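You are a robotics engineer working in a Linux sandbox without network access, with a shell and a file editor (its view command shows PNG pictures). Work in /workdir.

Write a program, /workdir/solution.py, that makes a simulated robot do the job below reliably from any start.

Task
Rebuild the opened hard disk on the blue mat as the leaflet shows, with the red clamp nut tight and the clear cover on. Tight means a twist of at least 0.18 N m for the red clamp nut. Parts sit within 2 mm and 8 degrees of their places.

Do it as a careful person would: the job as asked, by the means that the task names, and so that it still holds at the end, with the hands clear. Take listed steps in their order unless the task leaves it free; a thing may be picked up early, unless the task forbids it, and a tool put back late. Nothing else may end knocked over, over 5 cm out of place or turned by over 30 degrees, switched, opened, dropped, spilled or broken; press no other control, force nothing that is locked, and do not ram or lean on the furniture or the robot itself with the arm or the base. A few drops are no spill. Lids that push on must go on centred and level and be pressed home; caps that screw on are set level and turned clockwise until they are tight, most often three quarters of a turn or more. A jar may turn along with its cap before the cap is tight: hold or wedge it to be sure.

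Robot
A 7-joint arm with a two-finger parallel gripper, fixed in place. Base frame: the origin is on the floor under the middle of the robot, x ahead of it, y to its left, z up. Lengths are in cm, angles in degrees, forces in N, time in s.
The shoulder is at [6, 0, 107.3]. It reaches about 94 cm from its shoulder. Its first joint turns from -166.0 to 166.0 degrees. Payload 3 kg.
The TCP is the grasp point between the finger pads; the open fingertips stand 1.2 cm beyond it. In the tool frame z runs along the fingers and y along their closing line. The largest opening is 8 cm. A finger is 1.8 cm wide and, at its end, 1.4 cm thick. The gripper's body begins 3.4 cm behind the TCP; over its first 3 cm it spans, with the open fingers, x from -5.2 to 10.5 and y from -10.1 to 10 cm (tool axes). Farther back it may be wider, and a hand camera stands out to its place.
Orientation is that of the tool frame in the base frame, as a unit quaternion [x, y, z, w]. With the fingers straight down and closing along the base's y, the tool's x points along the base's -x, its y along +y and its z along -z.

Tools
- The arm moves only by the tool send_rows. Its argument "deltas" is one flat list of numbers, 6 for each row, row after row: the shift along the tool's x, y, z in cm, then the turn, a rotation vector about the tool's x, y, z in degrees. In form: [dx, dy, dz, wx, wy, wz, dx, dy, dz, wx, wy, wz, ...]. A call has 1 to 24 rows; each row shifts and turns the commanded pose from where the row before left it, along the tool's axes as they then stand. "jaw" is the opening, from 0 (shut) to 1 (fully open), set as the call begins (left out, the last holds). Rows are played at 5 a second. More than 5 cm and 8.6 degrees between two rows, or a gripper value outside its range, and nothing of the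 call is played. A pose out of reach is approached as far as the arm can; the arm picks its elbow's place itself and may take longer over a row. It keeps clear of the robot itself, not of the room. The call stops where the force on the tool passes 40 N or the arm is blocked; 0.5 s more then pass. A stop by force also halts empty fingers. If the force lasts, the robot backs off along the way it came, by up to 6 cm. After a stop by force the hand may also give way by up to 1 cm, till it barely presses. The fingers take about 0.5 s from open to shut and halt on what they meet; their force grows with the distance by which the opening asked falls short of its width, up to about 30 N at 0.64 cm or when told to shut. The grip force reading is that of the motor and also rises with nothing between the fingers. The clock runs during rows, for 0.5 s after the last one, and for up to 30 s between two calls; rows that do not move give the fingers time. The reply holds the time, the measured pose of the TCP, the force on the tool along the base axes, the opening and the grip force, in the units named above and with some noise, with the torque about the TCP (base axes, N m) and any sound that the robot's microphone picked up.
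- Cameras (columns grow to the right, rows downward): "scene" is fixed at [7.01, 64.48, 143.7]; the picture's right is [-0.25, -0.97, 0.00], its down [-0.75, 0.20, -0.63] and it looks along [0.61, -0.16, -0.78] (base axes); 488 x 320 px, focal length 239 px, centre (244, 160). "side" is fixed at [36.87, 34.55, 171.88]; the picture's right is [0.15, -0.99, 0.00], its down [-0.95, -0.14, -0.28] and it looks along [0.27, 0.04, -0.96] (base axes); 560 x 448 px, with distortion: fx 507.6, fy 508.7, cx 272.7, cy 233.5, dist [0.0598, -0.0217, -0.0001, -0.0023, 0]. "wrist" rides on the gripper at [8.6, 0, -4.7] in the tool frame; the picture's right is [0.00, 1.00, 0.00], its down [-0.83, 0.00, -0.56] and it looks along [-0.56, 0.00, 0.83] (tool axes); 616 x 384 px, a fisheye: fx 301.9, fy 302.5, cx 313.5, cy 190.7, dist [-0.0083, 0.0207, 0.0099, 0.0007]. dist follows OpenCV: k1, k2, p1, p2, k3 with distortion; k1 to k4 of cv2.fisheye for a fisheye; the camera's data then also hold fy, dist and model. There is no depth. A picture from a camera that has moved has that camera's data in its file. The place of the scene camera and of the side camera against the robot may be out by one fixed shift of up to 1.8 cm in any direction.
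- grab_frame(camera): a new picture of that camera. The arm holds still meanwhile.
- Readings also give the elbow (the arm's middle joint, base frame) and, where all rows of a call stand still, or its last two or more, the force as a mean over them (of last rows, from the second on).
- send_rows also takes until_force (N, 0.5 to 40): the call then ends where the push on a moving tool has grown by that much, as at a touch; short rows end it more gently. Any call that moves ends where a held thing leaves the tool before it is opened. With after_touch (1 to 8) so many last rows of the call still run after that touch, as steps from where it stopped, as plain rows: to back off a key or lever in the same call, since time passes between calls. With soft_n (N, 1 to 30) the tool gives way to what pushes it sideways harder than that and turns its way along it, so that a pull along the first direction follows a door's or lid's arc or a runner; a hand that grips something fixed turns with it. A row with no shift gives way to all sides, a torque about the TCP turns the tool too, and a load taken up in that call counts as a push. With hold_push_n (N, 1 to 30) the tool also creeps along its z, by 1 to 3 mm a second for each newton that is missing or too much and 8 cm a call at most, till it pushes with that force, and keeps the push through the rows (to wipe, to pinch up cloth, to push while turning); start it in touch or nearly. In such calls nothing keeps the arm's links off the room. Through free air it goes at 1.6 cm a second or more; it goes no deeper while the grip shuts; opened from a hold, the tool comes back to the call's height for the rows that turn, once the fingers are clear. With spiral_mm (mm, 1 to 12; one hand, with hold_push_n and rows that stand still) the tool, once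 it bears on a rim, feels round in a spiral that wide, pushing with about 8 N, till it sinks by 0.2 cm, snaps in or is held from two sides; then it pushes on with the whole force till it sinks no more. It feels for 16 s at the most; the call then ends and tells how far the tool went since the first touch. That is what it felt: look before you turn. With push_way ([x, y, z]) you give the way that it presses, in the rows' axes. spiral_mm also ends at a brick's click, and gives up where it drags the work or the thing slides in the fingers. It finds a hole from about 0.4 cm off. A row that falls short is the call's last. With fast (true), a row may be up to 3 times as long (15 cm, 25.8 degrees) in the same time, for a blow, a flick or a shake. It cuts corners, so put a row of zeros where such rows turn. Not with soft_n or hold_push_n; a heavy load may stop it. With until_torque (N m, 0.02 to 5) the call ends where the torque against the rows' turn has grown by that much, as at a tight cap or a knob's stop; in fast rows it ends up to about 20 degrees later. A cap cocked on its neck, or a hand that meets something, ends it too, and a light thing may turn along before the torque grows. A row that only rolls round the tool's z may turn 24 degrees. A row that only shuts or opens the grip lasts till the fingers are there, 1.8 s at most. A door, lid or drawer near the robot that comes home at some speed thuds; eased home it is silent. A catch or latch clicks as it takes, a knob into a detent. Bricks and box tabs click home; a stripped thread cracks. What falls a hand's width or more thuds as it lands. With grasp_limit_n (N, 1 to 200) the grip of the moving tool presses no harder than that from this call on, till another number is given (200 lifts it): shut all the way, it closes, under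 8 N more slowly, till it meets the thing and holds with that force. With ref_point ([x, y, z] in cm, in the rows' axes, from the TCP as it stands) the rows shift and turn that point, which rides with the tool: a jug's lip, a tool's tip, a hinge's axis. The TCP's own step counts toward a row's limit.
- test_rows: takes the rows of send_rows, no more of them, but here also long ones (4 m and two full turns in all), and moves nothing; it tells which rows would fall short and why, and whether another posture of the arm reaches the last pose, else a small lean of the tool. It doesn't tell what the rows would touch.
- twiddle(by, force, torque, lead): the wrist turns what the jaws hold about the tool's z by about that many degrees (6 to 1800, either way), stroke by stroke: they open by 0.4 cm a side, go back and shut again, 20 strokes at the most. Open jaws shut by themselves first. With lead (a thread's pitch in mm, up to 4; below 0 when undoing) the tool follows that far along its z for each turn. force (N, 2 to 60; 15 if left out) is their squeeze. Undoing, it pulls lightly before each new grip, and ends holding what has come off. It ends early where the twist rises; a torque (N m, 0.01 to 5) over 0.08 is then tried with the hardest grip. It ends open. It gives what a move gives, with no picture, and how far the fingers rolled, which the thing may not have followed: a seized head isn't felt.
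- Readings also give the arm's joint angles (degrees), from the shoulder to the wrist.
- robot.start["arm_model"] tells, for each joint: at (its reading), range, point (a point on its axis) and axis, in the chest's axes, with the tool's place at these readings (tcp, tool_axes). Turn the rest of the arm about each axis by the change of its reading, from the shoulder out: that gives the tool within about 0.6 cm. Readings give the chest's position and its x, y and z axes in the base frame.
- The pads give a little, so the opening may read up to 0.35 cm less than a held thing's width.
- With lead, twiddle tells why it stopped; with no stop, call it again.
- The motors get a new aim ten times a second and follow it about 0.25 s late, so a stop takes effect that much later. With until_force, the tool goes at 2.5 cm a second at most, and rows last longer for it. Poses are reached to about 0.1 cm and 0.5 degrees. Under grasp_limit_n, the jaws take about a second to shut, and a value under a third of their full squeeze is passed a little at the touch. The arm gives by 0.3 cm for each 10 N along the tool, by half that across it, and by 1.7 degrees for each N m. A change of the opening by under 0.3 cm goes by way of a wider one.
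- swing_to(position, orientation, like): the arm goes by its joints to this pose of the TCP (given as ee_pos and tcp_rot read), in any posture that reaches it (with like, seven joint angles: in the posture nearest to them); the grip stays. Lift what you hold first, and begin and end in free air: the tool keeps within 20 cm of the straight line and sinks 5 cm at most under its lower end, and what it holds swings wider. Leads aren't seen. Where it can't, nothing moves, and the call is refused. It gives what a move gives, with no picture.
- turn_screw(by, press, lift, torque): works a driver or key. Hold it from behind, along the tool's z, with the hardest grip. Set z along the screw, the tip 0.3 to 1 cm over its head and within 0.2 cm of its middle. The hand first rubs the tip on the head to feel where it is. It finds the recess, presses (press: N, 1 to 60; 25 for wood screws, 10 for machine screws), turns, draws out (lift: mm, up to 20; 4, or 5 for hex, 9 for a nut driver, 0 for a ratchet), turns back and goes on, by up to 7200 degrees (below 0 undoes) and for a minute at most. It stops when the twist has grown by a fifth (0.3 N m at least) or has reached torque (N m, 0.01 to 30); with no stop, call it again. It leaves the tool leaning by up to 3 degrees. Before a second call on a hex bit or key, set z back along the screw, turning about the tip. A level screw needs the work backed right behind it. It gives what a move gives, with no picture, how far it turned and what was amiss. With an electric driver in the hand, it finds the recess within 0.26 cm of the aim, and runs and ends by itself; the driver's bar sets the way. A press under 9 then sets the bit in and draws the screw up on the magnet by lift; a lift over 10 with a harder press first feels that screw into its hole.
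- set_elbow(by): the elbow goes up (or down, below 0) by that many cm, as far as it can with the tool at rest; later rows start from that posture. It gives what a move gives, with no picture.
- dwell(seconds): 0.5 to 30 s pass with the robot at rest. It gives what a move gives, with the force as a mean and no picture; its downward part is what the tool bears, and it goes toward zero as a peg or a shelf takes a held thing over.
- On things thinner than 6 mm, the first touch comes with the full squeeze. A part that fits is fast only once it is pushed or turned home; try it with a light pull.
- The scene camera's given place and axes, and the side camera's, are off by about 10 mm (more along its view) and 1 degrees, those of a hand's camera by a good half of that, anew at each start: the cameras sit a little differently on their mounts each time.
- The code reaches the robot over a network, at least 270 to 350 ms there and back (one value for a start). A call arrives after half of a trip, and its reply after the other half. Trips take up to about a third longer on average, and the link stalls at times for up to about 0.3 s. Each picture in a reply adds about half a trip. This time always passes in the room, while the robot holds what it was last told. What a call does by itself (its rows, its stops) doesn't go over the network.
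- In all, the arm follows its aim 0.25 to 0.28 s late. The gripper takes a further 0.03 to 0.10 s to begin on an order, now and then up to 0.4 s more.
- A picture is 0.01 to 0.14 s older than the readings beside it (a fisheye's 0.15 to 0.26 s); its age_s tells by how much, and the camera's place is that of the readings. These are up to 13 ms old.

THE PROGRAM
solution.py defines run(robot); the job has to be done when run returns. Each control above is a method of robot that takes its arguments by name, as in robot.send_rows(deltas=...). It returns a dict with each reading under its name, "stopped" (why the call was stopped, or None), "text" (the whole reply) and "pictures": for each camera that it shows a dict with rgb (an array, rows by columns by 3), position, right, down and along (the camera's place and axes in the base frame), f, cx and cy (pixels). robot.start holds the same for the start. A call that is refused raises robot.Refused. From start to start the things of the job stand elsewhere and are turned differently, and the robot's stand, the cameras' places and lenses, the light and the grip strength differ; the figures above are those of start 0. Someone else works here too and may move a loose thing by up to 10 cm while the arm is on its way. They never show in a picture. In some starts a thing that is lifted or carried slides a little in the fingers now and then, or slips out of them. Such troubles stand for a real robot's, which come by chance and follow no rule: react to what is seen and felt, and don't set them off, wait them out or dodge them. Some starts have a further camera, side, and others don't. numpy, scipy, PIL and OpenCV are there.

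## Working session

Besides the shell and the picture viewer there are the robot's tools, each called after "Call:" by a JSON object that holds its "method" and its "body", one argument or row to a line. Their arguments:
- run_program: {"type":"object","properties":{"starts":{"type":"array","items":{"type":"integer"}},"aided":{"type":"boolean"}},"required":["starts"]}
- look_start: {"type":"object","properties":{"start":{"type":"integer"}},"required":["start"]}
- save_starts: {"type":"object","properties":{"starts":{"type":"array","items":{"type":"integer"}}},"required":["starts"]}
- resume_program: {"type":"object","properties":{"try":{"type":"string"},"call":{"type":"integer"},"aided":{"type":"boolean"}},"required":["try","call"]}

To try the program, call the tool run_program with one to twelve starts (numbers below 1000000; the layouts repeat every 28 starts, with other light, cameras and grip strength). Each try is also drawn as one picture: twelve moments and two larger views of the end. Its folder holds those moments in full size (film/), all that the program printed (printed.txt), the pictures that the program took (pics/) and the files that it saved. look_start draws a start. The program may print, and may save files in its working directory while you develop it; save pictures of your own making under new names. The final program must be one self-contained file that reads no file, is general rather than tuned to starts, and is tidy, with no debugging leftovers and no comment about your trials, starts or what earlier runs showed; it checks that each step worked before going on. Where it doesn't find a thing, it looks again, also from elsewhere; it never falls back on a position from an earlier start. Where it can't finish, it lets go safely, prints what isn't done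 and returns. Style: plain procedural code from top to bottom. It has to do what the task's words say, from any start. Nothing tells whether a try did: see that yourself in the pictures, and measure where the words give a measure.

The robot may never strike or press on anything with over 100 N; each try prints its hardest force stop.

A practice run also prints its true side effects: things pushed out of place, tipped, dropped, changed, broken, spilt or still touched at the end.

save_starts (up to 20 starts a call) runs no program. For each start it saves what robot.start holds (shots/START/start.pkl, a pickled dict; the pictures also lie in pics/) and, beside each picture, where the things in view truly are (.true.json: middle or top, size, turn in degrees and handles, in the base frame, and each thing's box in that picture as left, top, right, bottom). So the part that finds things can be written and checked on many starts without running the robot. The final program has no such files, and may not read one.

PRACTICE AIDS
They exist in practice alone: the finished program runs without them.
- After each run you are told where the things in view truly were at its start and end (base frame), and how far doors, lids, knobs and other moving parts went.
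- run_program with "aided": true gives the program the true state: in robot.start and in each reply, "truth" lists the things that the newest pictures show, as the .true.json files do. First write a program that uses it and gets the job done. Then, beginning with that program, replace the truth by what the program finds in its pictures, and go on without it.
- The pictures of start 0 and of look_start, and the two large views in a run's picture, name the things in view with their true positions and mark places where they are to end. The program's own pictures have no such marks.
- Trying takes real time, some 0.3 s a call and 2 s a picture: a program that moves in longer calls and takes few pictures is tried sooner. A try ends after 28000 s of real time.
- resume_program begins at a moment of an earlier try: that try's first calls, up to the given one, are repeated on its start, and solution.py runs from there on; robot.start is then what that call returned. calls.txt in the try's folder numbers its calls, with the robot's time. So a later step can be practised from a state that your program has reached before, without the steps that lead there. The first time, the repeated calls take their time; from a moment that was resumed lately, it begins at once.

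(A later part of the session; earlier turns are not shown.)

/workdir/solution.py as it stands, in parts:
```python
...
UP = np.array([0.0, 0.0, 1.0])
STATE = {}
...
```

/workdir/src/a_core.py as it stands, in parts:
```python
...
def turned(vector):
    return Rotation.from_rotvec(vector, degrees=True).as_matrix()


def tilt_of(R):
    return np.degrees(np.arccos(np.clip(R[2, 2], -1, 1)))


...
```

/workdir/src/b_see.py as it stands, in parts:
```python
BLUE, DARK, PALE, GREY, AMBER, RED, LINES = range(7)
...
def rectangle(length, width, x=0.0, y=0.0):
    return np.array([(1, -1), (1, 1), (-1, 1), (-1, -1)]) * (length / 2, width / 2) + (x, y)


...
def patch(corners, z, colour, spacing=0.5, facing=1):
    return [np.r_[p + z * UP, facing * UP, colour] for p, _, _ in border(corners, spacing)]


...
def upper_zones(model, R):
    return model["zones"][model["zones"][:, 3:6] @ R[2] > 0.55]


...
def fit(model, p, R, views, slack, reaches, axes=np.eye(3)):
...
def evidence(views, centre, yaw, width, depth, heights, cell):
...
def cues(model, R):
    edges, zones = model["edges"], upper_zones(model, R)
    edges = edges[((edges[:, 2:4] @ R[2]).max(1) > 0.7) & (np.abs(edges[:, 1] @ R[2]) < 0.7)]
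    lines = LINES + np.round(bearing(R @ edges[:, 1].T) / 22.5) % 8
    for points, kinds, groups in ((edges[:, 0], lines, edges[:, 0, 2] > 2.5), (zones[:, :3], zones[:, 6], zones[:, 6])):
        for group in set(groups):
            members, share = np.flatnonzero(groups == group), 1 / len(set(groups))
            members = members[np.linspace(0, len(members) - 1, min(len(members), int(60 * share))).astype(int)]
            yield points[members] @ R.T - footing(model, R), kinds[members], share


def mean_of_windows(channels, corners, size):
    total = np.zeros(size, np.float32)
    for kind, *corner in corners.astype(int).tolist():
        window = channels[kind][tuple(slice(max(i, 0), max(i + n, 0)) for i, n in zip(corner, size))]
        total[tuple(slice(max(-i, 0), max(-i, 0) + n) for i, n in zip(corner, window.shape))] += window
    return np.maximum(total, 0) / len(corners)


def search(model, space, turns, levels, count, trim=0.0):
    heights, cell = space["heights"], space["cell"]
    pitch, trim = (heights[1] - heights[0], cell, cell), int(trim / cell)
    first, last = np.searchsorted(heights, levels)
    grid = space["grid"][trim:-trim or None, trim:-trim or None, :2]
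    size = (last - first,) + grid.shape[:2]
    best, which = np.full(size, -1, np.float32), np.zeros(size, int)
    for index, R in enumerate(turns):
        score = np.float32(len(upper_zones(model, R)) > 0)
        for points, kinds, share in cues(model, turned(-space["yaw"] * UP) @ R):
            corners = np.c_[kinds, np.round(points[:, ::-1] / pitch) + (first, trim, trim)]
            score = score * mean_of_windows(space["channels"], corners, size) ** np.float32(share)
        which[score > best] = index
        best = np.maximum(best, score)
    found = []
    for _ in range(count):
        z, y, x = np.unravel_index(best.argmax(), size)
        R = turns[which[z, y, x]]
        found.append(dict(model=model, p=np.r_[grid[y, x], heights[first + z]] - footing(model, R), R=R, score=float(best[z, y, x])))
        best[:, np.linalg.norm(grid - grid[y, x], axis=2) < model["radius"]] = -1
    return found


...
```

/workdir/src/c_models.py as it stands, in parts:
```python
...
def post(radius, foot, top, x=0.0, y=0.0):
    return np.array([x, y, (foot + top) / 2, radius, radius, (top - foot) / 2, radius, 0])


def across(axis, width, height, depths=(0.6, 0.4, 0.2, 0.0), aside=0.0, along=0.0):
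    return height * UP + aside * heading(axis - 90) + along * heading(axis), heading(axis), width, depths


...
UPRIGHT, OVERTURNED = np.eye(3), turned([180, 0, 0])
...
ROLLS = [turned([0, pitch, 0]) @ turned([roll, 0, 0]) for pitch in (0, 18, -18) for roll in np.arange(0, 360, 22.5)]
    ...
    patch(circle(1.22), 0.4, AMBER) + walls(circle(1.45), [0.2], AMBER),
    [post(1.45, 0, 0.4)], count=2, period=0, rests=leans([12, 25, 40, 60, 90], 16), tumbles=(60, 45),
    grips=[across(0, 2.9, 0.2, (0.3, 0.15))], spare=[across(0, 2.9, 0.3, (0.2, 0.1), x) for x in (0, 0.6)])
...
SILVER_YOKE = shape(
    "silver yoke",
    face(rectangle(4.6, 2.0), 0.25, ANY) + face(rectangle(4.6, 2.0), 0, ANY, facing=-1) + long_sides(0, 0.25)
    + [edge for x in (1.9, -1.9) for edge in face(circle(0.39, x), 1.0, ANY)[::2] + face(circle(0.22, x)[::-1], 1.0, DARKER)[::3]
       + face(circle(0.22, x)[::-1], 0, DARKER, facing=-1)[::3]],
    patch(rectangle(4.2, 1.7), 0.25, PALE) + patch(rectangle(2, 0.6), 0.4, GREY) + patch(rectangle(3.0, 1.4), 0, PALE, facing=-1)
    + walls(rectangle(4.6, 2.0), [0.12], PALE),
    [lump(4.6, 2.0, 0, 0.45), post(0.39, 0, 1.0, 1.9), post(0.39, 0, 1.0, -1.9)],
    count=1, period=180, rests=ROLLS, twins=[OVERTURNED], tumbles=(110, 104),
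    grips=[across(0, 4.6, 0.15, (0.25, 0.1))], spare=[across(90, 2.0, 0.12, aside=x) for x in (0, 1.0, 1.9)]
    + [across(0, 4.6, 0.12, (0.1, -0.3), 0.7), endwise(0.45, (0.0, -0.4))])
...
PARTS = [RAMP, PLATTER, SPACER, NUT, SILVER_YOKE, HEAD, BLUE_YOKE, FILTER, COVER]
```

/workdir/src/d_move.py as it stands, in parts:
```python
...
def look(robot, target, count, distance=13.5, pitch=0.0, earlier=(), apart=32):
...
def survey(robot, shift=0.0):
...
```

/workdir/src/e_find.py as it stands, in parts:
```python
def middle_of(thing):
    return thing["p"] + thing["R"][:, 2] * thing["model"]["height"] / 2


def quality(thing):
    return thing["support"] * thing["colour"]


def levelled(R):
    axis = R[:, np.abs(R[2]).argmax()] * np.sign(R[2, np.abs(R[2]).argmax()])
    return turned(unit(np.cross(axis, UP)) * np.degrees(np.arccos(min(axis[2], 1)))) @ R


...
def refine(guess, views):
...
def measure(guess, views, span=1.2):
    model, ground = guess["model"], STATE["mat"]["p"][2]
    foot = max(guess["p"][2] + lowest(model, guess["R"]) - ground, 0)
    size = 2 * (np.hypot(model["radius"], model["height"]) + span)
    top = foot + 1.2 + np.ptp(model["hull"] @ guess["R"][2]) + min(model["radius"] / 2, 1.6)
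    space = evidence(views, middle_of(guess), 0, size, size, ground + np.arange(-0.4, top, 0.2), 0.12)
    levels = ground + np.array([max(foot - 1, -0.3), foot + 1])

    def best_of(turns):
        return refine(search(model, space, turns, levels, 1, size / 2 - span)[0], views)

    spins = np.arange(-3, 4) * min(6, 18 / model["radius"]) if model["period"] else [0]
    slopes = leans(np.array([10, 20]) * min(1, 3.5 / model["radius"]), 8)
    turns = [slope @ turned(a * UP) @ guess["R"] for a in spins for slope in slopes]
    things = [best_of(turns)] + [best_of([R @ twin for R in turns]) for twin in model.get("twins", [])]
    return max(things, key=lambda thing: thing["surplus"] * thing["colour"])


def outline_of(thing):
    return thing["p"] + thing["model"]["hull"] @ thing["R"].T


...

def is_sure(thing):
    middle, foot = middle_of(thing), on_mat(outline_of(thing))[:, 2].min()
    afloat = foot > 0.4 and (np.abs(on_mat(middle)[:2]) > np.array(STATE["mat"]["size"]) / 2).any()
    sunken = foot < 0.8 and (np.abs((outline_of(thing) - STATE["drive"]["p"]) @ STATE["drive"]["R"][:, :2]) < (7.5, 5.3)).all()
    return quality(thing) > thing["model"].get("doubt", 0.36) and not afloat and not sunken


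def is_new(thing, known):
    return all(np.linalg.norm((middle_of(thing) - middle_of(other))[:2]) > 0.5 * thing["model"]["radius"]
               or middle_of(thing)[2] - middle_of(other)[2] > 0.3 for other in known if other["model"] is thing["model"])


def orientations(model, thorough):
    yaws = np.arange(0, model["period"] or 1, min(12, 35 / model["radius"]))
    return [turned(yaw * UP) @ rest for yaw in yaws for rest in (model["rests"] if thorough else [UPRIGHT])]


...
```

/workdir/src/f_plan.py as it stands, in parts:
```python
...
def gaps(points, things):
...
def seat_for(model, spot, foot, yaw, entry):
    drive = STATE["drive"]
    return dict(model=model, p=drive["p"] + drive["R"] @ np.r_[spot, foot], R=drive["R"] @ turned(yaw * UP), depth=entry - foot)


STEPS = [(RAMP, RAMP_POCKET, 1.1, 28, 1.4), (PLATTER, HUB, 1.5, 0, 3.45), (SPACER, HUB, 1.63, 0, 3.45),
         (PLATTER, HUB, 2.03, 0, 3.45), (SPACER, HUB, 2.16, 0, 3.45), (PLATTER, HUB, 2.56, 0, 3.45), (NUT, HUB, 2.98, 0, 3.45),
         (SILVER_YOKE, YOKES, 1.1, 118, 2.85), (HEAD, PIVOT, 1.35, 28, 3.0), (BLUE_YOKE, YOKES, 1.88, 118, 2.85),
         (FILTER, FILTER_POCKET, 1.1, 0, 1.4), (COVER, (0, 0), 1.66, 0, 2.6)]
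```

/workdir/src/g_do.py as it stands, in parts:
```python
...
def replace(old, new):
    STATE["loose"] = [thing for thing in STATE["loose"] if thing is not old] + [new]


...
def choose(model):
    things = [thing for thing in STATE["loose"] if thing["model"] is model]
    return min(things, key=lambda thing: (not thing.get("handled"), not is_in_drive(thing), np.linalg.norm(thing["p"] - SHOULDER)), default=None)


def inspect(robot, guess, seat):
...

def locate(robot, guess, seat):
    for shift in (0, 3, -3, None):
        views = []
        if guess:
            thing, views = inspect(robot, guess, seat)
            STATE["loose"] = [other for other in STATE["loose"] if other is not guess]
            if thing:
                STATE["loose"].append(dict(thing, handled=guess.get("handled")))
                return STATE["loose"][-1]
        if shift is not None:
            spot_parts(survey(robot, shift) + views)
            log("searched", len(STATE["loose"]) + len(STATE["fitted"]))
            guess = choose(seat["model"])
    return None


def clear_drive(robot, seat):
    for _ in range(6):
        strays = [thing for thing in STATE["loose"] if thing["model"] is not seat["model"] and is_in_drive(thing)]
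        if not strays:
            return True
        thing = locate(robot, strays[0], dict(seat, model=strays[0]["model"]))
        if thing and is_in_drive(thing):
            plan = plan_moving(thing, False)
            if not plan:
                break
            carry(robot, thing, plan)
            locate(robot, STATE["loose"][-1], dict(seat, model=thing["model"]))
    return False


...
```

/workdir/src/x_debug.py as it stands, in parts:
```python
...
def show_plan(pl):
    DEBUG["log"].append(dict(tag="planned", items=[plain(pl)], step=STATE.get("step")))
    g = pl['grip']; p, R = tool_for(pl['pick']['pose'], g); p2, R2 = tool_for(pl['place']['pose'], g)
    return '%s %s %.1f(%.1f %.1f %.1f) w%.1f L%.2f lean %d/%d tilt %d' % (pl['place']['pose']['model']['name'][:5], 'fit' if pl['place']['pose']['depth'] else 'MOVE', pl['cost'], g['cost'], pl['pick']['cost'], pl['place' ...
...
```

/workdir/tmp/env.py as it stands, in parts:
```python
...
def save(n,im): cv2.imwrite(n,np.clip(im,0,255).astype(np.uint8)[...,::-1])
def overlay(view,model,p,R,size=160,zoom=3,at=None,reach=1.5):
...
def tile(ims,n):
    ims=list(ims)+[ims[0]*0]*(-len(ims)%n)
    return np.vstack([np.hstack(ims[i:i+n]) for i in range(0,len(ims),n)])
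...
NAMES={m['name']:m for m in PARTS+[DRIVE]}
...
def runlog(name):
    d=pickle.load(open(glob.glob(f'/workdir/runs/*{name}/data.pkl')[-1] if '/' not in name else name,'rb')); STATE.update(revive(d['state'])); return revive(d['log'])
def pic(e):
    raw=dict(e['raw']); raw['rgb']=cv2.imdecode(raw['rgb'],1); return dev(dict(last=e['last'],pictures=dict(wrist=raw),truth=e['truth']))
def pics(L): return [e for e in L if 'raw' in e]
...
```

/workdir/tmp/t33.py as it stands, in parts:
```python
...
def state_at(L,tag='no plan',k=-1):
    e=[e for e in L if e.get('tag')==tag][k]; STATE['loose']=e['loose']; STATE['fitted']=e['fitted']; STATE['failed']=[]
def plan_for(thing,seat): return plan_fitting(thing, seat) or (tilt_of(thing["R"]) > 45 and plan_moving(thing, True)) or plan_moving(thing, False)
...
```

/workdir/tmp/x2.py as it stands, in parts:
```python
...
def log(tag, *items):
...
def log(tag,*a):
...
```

```bash
cd /workdir; python3 - <<'E'
p='src/b_see.py'; s=open(p).read()
s=s.replace("edges = edges[((edges[:, 2:4] @ R[2]).max(1) > 0.7) & (np.abs(edges[:, 1] @ R[2]) < 0.7)]","edges = edges[((edges[:, 2:4] @ R[2]).max(1) > 0.55) & (np.abs(edges[:, 1] @ R[2]) < 0.7)]")
s=s.replace('''    for points, kinds, groups in ((edges[:, 0], lines, edges[:, 0, 2] > 2.5), (zones[:, :3], zones[:, 6], zones[:, 6])):
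''','''    if min(len(edges), len(zones)) < 4:
        return
    for points, kinds, groups in ((edges[:, 0], lines, edges[:, 0, 2] > 2.5), (zones[:, :3], zones[:, 6], zones[:, 6])):
''')
s=s.replace('''        score = np.float32(len(upper_zones(model, R)) > 0)
        for points, kinds, share in cues(model, turned(-space["yaw"] * UP) @ R):
            corners = np.c_[kinds, np.round(points[:, ::-1] / pitch) + (first, trim, trim)]
            score = score * mean_of_windows(space["channels"], corners, size) ** np.float32(share)
''','''        matches = [mean_of_windows(space["channels"], np.c_[kinds, np.round(points[:, ::-1] / pitch) + (first, trim, trim)], size)
                   ** np.float32(share) for points, kinds, share in cues(model, turned(-space["yaw"] * UP) @ R)]
        score = np.prod(matches or [0], 0, np.float32)
''')
open(p,'w').write(s)
E
cat > tmp/t34.py <<'E'
exec(open('/workdir/tmp/t33.py').read().split("if __name__")[0])
L=runlog('018_start150'); state_at(L); STATE['loose'].pop(); P=pics(L); V=[pic(p) for p in P[105:114]]
mat=STATE['mat']; t0=time.time(); c=np.array([79.1,-13,77])
for VV,cell,dz in ((V,0.2,0.3),(V[:3],0.15,0.2),(V[3:],0.2,0.3)):
    space = evidence(VV, c+[2,-2,0], mat["yaw"], 24, 24, mat["p"][2] + np.arange(-0.3, 4.7, dz), cell)
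    G=search(SILVER_YOKE, space, orientations(SILVER_YOKE, True), mat["p"][2] + np.array([-0.1, 3.7]), 6); print(time.time()-t0)
    for g in G:
        m=measure(g,VV); print(middle_of(g)-c,'%.0f %.2f'%(tilt_of(g['R']),g['score']),'->',middle_of(m)-c,'%.0f %.2f*%.2f %.0f'%(tilt_of(m['R']),m['support'],m['colour'],m['surplus']),is_sure(m))
ims=[]
for yaw in (0,180):
  R=turned(yaw*UP)@turned([126,0,0]); g=dict(model=SILVER_YOKE,R=R,p=c-R[:,2]*0.5); m=refine(g,V); print(middle_of(m)-c,'%.0f %.2f*%.2f %.0f'%(tilt_of(m['R']),m['support'],m['colour'],m['surplus']))
  ims+=[overlay(v,SILVER_YOKE,m['p'],m['R'],130,2,at=c) for v in V[:3]+V[5:8]]
save('tmp/a.png',tile(ims,6))
E
python3 tmp/t34.py
```

```text
10.504260778427124
[-0.   -0.6  -0.27] 90 0.63 -> [0.04 0.6  0.3 ] 56 0.68*0.51 169 False
[ 6.    8.2  -0.96] 112 0.60 -> [ 5.35  9.57 -0.91] 90 0.62*0.07 63 False
[13.    8.    1.44] 112 0.59 -> [11.93  9.21  2.58] 115 0.29*0.95 -35 False
[13.4   2.    1.14] 112 0.54 -> [12.08  2.63  2.5 ] 113 0.32*0.97 -24 False
[13.   -0.8   1.44] 112 0.53 -> [12.25  0.45  2.43] 107 0.33*0.98 -23 False
[13.    4.8   1.44] 112 0.52 -> [11.76  4.4   2.74] 118 0.29*0.91 -31 False
40.226494550704956
[ 0.05 -0.2  -0.26] 112 0.78 -> [0.06 0.38 0.07] 73 0.76*0.71 50 True
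[12.65  0.4   0.75] 68 0.75 -> [13.31  0.78  0.52] 90 0.25*0.03 -29 False
[ 12.8  -10.4    0.94] 112 0.68 -> [12.79 -9.62  1.76] 63 0.61*1.00 30 True
[12.35 -4.25  1.54] 112 0.63 -> [13.56 -4.44  1.73] 63 0.53*1.00 26 True
[10.25 -8.9   1.75] 68 0.62 -> [11.15 -9.09  1.77] 90 0.41*0.35 2 False
[13.7  -2.    0.83] 90 0.61 -> [14.13 -1.24  1.  ] 73 0.43*0.91 5 True
54.556867837905884
[13.    8.    1.44] 112 0.63 -> [11.93  9.12  2.51] 118 0.29*0.91 -24 False
[-8.    8.2   1.44] 112 0.62 -> [-9.07  7.29  2.83] 119 0.35*0.74 -6 False
[ 5.4   8.   -0.75] 68 0.61 -> [ 5.33  9.4  -0.89] 90 0.59*0.08 58 False
[ 6.    2.4  -0.96] 112 0.58 -> [ 6.34  2.3  -1.21] 97 0.52*0.64 49 False
[ 5.4   5.2  -0.75] 68 0.57 -> [ 5.31  6.32 -0.86] 90 0.59*0.06 45 False
[13.4   5.4   1.14] 112 0.57 -> [12.19  6.45  2.51] 0 0.21*0.17 -64 False
[ 0.04 -0.03 -0.1 ] 123 0.88*0.40 235
[ 0.09 -0.15 -0.14] 90 0.52*0.23 65
```

View /workdir/tmp/a.png

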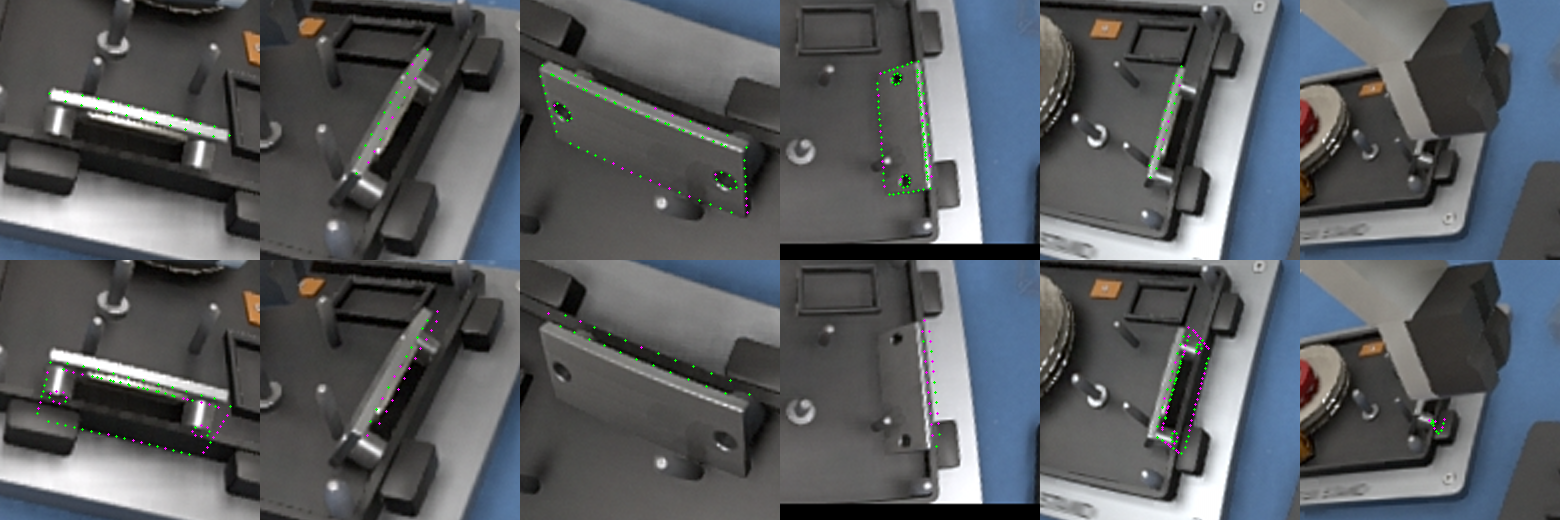

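```bash
cd /workdir; python3 - <<'E'
p='src/c_models.py'; s=open(p).read()
s=s.replace("patch(rectangle(3.0, 1.4), 0, PALE, facing=-1)","patch(rectangle(3.0, 1.4), 0, GREY, facing=-1)")
s=s.replace('''rests=ROLLS, twins=[OVERTURNED], tumbles=(110, 104),
    grips=[across(0, 4.6, 0.15''','''rests=ROLLS, twins=[OVERTURNED], doubt=0.44, tumbles=(110, 104),
    grips=[across(0, 4.6, 0.15''')
s=s.replace('''[post(1.45, 0, 0.4)], count=2,''','''[post(1.45, 0, 0.4)], count=2, doubt=0.28,''')
open(p,'w').write(s)
p='src/e_find.py'; s=open(p).read()
s=s.replace('def is_sure(thing):','def is_sure(thing, margin=1.0):').replace('quality(thing) > thing["model"].get("doubt", 0.36)','quality(thing) > margin * thing["model"].get("doubt", 0.36)')
s=s.replace('''    return max(things, key=lambda thing: thing["surplus"] * thing["colour"])''','''    return max(things, key=merit)''')
s=s.replace('''def levelled(R):''','''def merit(thing):
    return thing["surplus"] * thing["colour"]


def levelled(R):''')
a=s.index('def orientations(')
s=s[:a]+'''def orientations(model):
    yaws = [turned(yaw * UP) for yaw in np.arange(0, model["period"] or 1, min(12, 35 / model["radius"]))]
    fallen = [yaw @ rest for yaw in yaws for rest in model["rests"]]
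    return filter(None, [yaws, [R for R in fallen if abs(R[2, 2]) > 0.6], [R for R in fallen if abs(R[2, 2]) <= 0.6]])


def admit(model, things, known, margin):
    for thing in sorted(things, key=merit, reverse=True):
        if sum(other["model"] is model for other in known) < model["count"] and is_sure(thing, margin) and is_new(thing, known):
            known.append(thing)
    return sum(other["model"] is model for other in known) >= model["count"]


def spot_parts(views, near=None):
    mat = STATE["mat"]
    space = evidence(views, mat["p"], mat["yaw"], 72, 46, mat["p"][2] + np.arange(-0.3, 4.7, 0.3), 0.2)
    if near is not None:
        space["channels"] *= np.float32(np.maximum(1 - np.linalg.norm((space["grid"] - near)[..., :2], axis=2) ** 2 / 1600, 0.75))
    known = STATE["fitted"] + [thing for thing in (refine(old, views) for old in STATE["loose"]) if is_sure(thing)]
    for model in PARTS:
        things = []
        for rank, turns in enumerate(orientations(model)):
            if admit(model, things, known, 1.4):
                break
            guesses = search(model, space, turns, mat["p"][2] + np.array([-0.1, 3.7]), model["count"] + (6 if rank else 3))
            things += [measure(guess, views) for guess in guesses if guess["score"] > max(0.1, 0.6 * guesses[model["count"] - 1]["score"])]
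        admit(model, things, known, 1.0)
    STATE["loose"] = known[len(STATE["fitted"]):]
'''
open(p,'w').write(s)
p='src/f_plan.py'; s=open(p).read()
s=s.replace('merit','appeal')
open(p,'w').write(s)
p='src/b_see.py'; s=open(p).read()
s=s.replace('merit','peaks')
open(p,'w').write(s)
p='src/g_do.py'; s=open(p).read()
a=s.index('def locate('); b=s.index('def clear_drive(')
s=s[:a]+'''def locate(robot, guess, seat):
    near = guess and middle_of(guess)
    for shift in (0, 3, -3, None):
        views = []
        if guess:
            thing, views = inspect(robot, guess, seat)
            STATE["loose"] = [other for other in STATE["loose"] if other is not guess]
            if thing:
                STATE["loose"].append(dict(thing, handled=guess.get("handled")))
                return STATE["loose"][-1]
        if shift is not None:
            close = [] if near is None else look(robot, near, 3, 18 + shift, 8, apart=50)
            spot_parts(survey(robot, shift) + close + (views if shift else []), near)
            log("searched", len(STATE["loose"]) + len(STATE["fitted"]))
            guess = choose(seat["model"])
    return None


'''+s[b:]
open(p,'w').write(s)
E
python3 - <<'E'
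exec(open('/workdir/tmp/env.py').read())
import collections
Q=collections.defaultdict(list)
for f in sorted(glob.glob('runs/01[5-8]*/data.pkl')):
    L=runlog(f)
    for e in L:
        if e.get('tag')=='found':
            for t in e['loose']: Q[t['model']['name']].append(quality(t))
for k,v in Q.items(): print(k,len(v),np.sort(v)[:5],np.median(v).round(2),NAMES[k].get('doubt',.36)*1.4)
E
cat > tmp/t34.py <<'E'
exec(open('/workdir/tmp/t33.py').read().split("if __name__")[0])
L=runlog('018_start150'); state_at(L); STATE['loose'].pop(); P=pics(L); V=[pic(p) for p in P[105:114]]; t0=time.time(); c=np.array([79.1,-13,77])
spot_parts(V,c-[3,3.6,0]); print(time.time()-t0)
for m in STATE['loose']: print(m['model']['name'],middle_of(m),'%.0f %.2f*%.2f %.0f'%(tilt_of(m['R']),m['support'],m['colour'],m['surplus']))
th=choose(SILVER_YOKE); t0=time.time(); pl=plan_for(th,seat_for(*STEPS[7])); print(pl and show_plan(pl),time.time()-t0)
import resource; print('MB',resource.getrusage(0).ru_maxrss//1024)
E
python3 tmp/t34.py
```

```text
orange ramp 8 [0.61 0.74 0.77 0.85 0.88] 0.87 0.7
platter 24 [0.74 0.76 0.77 0.8  0.8 ] 0.84 0.504
spacer ring 16 [0.57 0.6  0.61 0.63 0.63] 0.65 0.392
red clamp nut 8 [0.74 0.78 0.8  0.83 0.85] 0.84 0.504
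silver yoke 8 [0.65 0.66 0.67 0.7  0.72] 0.71 0.616
head stack 7 [0.57 0.65 0.65 0.67 0.72] 0.67 0.504
blue yoke 8 [0.86 0.93 0.94 0.95 0.96] 0.95 0.504
white filter 8 [0.78 0.79 0.83 0.84 0.84] 0.84 0.504
clear cover 8 [0.4  0.42 0.49 0.53 0.55] 0.54 0.308
77.1162314414978
head stack [ 58.3  -21.87  75.8 ] 0 0.89*0.88 172
blue yoke [ 72.29 -25.35  76.75] 0 0.87*1.00 231
white filter [67.57 -5.24 75.94] 0 0.83*1.00 178
clear cover [ 86.23 -27.07  77.24] 0 0.58*0.99 97
silver yoke [ 79.87 -14.74  75.4 ] 180 0.57*1.00 113
silve MOVE 107.8(1.2 106.6 0.0) w4.6 L0.00 lean 0/0 tilt 180 2.485116720199585
MB 363
```

```bash
cd /workdir; python3 - <<'E'
p='src/e_find.py'; s=open(p).read()
a=s.index('    sunken = '); b=s.index('    return quality(thing) > margin')
s=s[:a]+'    sunken = gaps(outline_of(thing) + 0.15 * UP, [STATE["drive"]]).min() < -0.4\n'+s[b:]
open(p,'w').write(s)
E
cat > tmp/t34.py <<'E'
exec(open('/workdir/tmp/t33.py').read().split("if __name__")[0])
L=runlog('018_start150'); state_at(L); STATE['loose'].pop(); P=pics(L); V=[pic(p) for p in P[105:114]]; t0=time.time(); c=np.array([79.1,-13,77])
_m=measure
def measure(g,V):
    m=_m(g,V); print(middle_of(g)-c,'%.0f %.2f'%(tilt_of(g['R']),g['score']),'->',middle_of(m)-c,'%.0f %.2f*%.2f %.0f'%(tilt_of(m['R']),m['support'],m['colour'],m['surplus']),is_sure(m)); return m
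spot_parts(V,c-[3,3.6,0]); print(time.time()-t0)
th=choose(SILVER_YOKE); t0=time.time(); pl=plan_for(th,seat_for(*STEPS[7])); print(middle_of(th)-c,pl and show_plan(pl),time.time()-t0)
E
python3 tmp/t34.py
```

```text
[ 1.1  -1.7  -1.07] 0 0.20 -> [ 0.77 -1.74 -1.6 ] 180 0.57*1.00 113 False
[-5.1  -0.1  -1.37] 0 0.19 -> [-4.64  0.79 -1.37] 159 0.53*1.00 67 False
[-0.7  10.7   0.73] 0 0.16 -> [-0.74 10.39  0.96] 0 0.39*0.61 -8 False
[ 5.1  -1.7  -0.77] 0 0.16 -> [ 5.15 -1.69 -1.45] 180 0.51*0.97 66 False
[ 0.3  -1.9  -1.19] 135 0.50 -> [-0.88 -1.42 -0.41] 51 0.42*0.51 13 False
[-4.9   1.7  -0.29] 135 0.49 -> [-4.54  1.93 -0.02] 90 0.51*0.35 39 False
[-4.5   4.7  -1.19] 135 0.47 -> [-5.2   4.07 -0.41] 123 0.62*0.51 53 False
[-5.1   8.1  -0.29] 135 0.44 -> [-5.17  9.21 -0.4 ] 126 0.60*0.85 42 True
[-2.5  -1.9  -1.19] 135 0.42 -> [-2.41 -1.69 -0.69] 90 0.37*0.51 -11 False
[-5.1  10.7  -0.59] 135 0.41 -> [-5.23  9.41 -0.12] 90 0.53*0.35 50 False
[ 5.1  -1.7  -1.37] 180 0.40 -> [ 5.15 -1.69 -1.45] 180 0.51*0.97 66 False
[-2.3  -3.1  -0.75] 68 0.51 -> [-1.94 -2.93 -1.  ] 90 0.38*0.38 -10 False
[ 0.1  -1.1   0.15] 68 0.51 -> [-0.18 -0.6   0.09] 129 0.55*0.73 60 False
[-4.7  -0.3  -0.09] 69 0.50 -> [-4.76  0.94  0.37] 45 0.41*0.65 6 False
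[-23.3   39.3    0.31] 111 0.48 -> [-22.43  40.18   1.1 ] 90 0.29*1.00 -2 False
[-23.3  -12.7    0.01] 111 0.46 -> [-23.61 -13.14  -0.25] 111 0.54*0.08 35 False
[-16.5  -25.3    1.44] 112 0.46 -> [-16.76 -25.72   0.75] 123 0.50*0.11 16 False
[-23.3   26.3    0.01] 111 0.46 -> [-22.83  26.37   0.78] 77 0.59*0.18 28 False
82.57990741729736
[-5.17  9.21 -0.4 ] silve MOVE 1.4(1.0 0.1 0.2) w4.6 L0.00 lean 31/4 tilt 90 0.991793155670166
```

```bash
cd /workdir; python3 - <<'E'
p='src/e_find.py'; s=open(p).read()
a=s.index('def spot_parts(')
s=s[:a]+'''def is_scenery(thing, earlier):
    return bool(earlier) and fit(thing["model"], thing["p"], thing["R"], earlier, [0.02] * 6, [1.5])["support"] > 0.6 * thing["support"]


def spot_parts(views, earlier=()):
    mat = STATE["mat"]
    region = mat["p"], mat["yaw"], 72, 46, mat["p"][2] + np.arange(-0.3, 4.7, 0.3), 0.2
    space = evidence(views, *region)
    if earlier:
        space["channels"][LINES:] -= 1.3 * np.maximum(evidence(earlier, *region)["channels"][LINES:], 0)
    known = STATE["fitted"] + [thing for thing in (refine(old, views) for old in STATE["loose"]) if is_sure(thing)]
    for model in PARTS:
        things = []
        for rank, turns in enumerate(orientations(model)):
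            if admit(model, things, known, 1.4):
                break
            guesses = search(model, space, turns, mat["p"][2] + np.array([-0.1, 3.7]), model["count"] + (6 if rank else 3))
            measured = [measure(guess, views) for guess in guesses if guess["score"] > max(0.1, 0.6 * guesses[model["count"] - 1]["score"])]
            things += [thing for thing in measured if not is_scenery(thing, earlier)]
        admit(model, things, known, 1.0)
    STATE["loose"] = known[len(STATE["fitted"]):]
'''
open(p,'w').write(s)
E
sed -i 's/spot_parts(V,c-\[3,3.6,0\])/spot_parts(V,E)/; s/^_m=measure/E=[pic(p) for p in P[:14]]; _m=measure/; s/is_sure(m)); return m/is_sure(m),"%.2f"%fit(m["model"],m["p"],m["R"],E,[.02]*6,[1.5])["support"]); return m/' tmp/t34.py; python3 tmp/t34.py
```

```text
[-20.1   38.7    1.63] 0 0.12 -> [-19.98  37.7    2.2 ] 180 0.51*1.00 11 False 0.19
[-17.3   38.7    1.63] 0 0.11 -> [-17.98  38.56   0.53] 180 0.48*1.00 9 False 0.20
[-2.7  38.3   2.23] 0 0.11 -> [-1.52 39.64  3.78] 159 0.49*1.00 12 False 0.26
[-0.7 37.9  1.9] 45 0.25 -> [ 0.41 39.56  2.53] 128 0.57*0.66 10 False 0.31
[ 1.9 38.1  1.6] 45 0.24 -> [ 1.81 37.14  1.35] 90 0.49*0.60 19 False 0.36
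[-1.3   8.9  -0.06] 151 0.24 -> [-1.07 10.02  0.18] 180 0.45*0.88 26 False 0.16
[-3.3 38.1  1.6] 45 0.24 -> [-3.2  37.15  1.34] 90 0.51*0.56 20 False 0.36
[ 6.1 38.1  1.6] 45 0.24 -> [ 4.65 37.23  0.79] 99 0.57*0.95 50 True 0.30
[18.1  2.1  2.2] 45 0.24 -> [18.71  3.18  1.01] 68 0.62*0.57 40 False 0.29
[-18.5  37.9   2.2] 45 0.23 -> [-19.65  36.52   1.62] 90 0.48*1.00 11 True 0.21
[-19.9   37.5    0.54] 112 0.54 -> [-19.16  37.19   0.29] 90 0.50*1.00 17 True 0.26
[ 3.1  37.3  -0.36] 112 0.54 -> [ 1.64 36.99  0.47] 115 0.47*0.83 14 False 0.32
[-16.9   37.5    0.54] 112 0.52 -> [-16.11  37.11   0.32] 90 0.42*0.99 4 False 0.32
[ 0.1  37.3  -0.36] 112 0.49 -> [ 1.07 36.73  1.29] 90 0.47*0.88 11 False 0.34
[ 5.9  37.1   1.14] 112 0.48 -> [ 5.32 36.78  0.6 ] 90 0.50*0.96 37 True 0.27
[-3.3  37.5   0.93] 90 0.45 -> [-3.15 36.39  1.35] 90 0.43*0.55 8 False 0.31
[-14.3   37.5    0.54] 112 0.45 -> [-14.46  37.17   0.29] 90 0.45*1.00 9 True 0.36
82.26038789749146
[ 4.65 37.23  0.79] silve MOVE 7.0(2.8 4.2 0.1) w0.5 L0.00 lean 18/15 tilt 90 1.0730211734771729
```

```bash
cd /workdir; ls; wc -l src/*.py; cat build.sh; ls tmp | head -80
```

```text
build.sh
pics
runs
shots
solution.py
src
start0
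tmp
  105 src/a_core.py
  237 src/b_see.py
  136 src/c_models.py
  235 src/d_move.py
  106 src/e_find.py
  155 src/f_plan.py
  300 src/g_do.py
   28 src/x_collect.py
   55 src/x_debug.py
   19 src/x_drop.py
   17 src/x_survey.py
 1393 total
#!/bin/sh
cd /workdir; cat src/[a-p]_*.py $1 > solution.py; python3 -c "import ast;ast.parse(open('/workdir/solution.py').read())" && wc -l solution.py
a.png
a1.py
ba0.py
ba1.py
c_models_old.py
cal0.pkl
cam.py
e1.py
e2.py
e3.py
e4.py
env.py
env17.py
filt.png
hub.png
lg.sh
lib0.py
lib1.py
loose59.pkl
loose60.pkl
loose62.pkl
loose63.pkl
loose65.pkl
loose66.pkl
loose69.pkl
loose70.pkl
loose77.pkl
loose79.pkl
loose81.pkl
lst.py
m.png
m0.py
m1.py
m2.png
m2.py
o.py
o1.txt
o2.txt
piv.png
q.py
ramp.png
sets.pkl
smoke.py
src_017
t.py
t1.png
t1.py
t10.py
t11.py
t12.py
t13.py
t14.py
t15.py
t16.py
t17.py
t18.py
t19.py
t2.py
t20.py
t21.py
t22.py
t23.py
t3.py
t30.py
t31.py
t32.py
t32b.py
t33.py
t34.py
t4.png
t4.py
t5.png
t5.py
t6.py
t7.py
t8.py
t9.png
t9.py
v.py
v2.py
```

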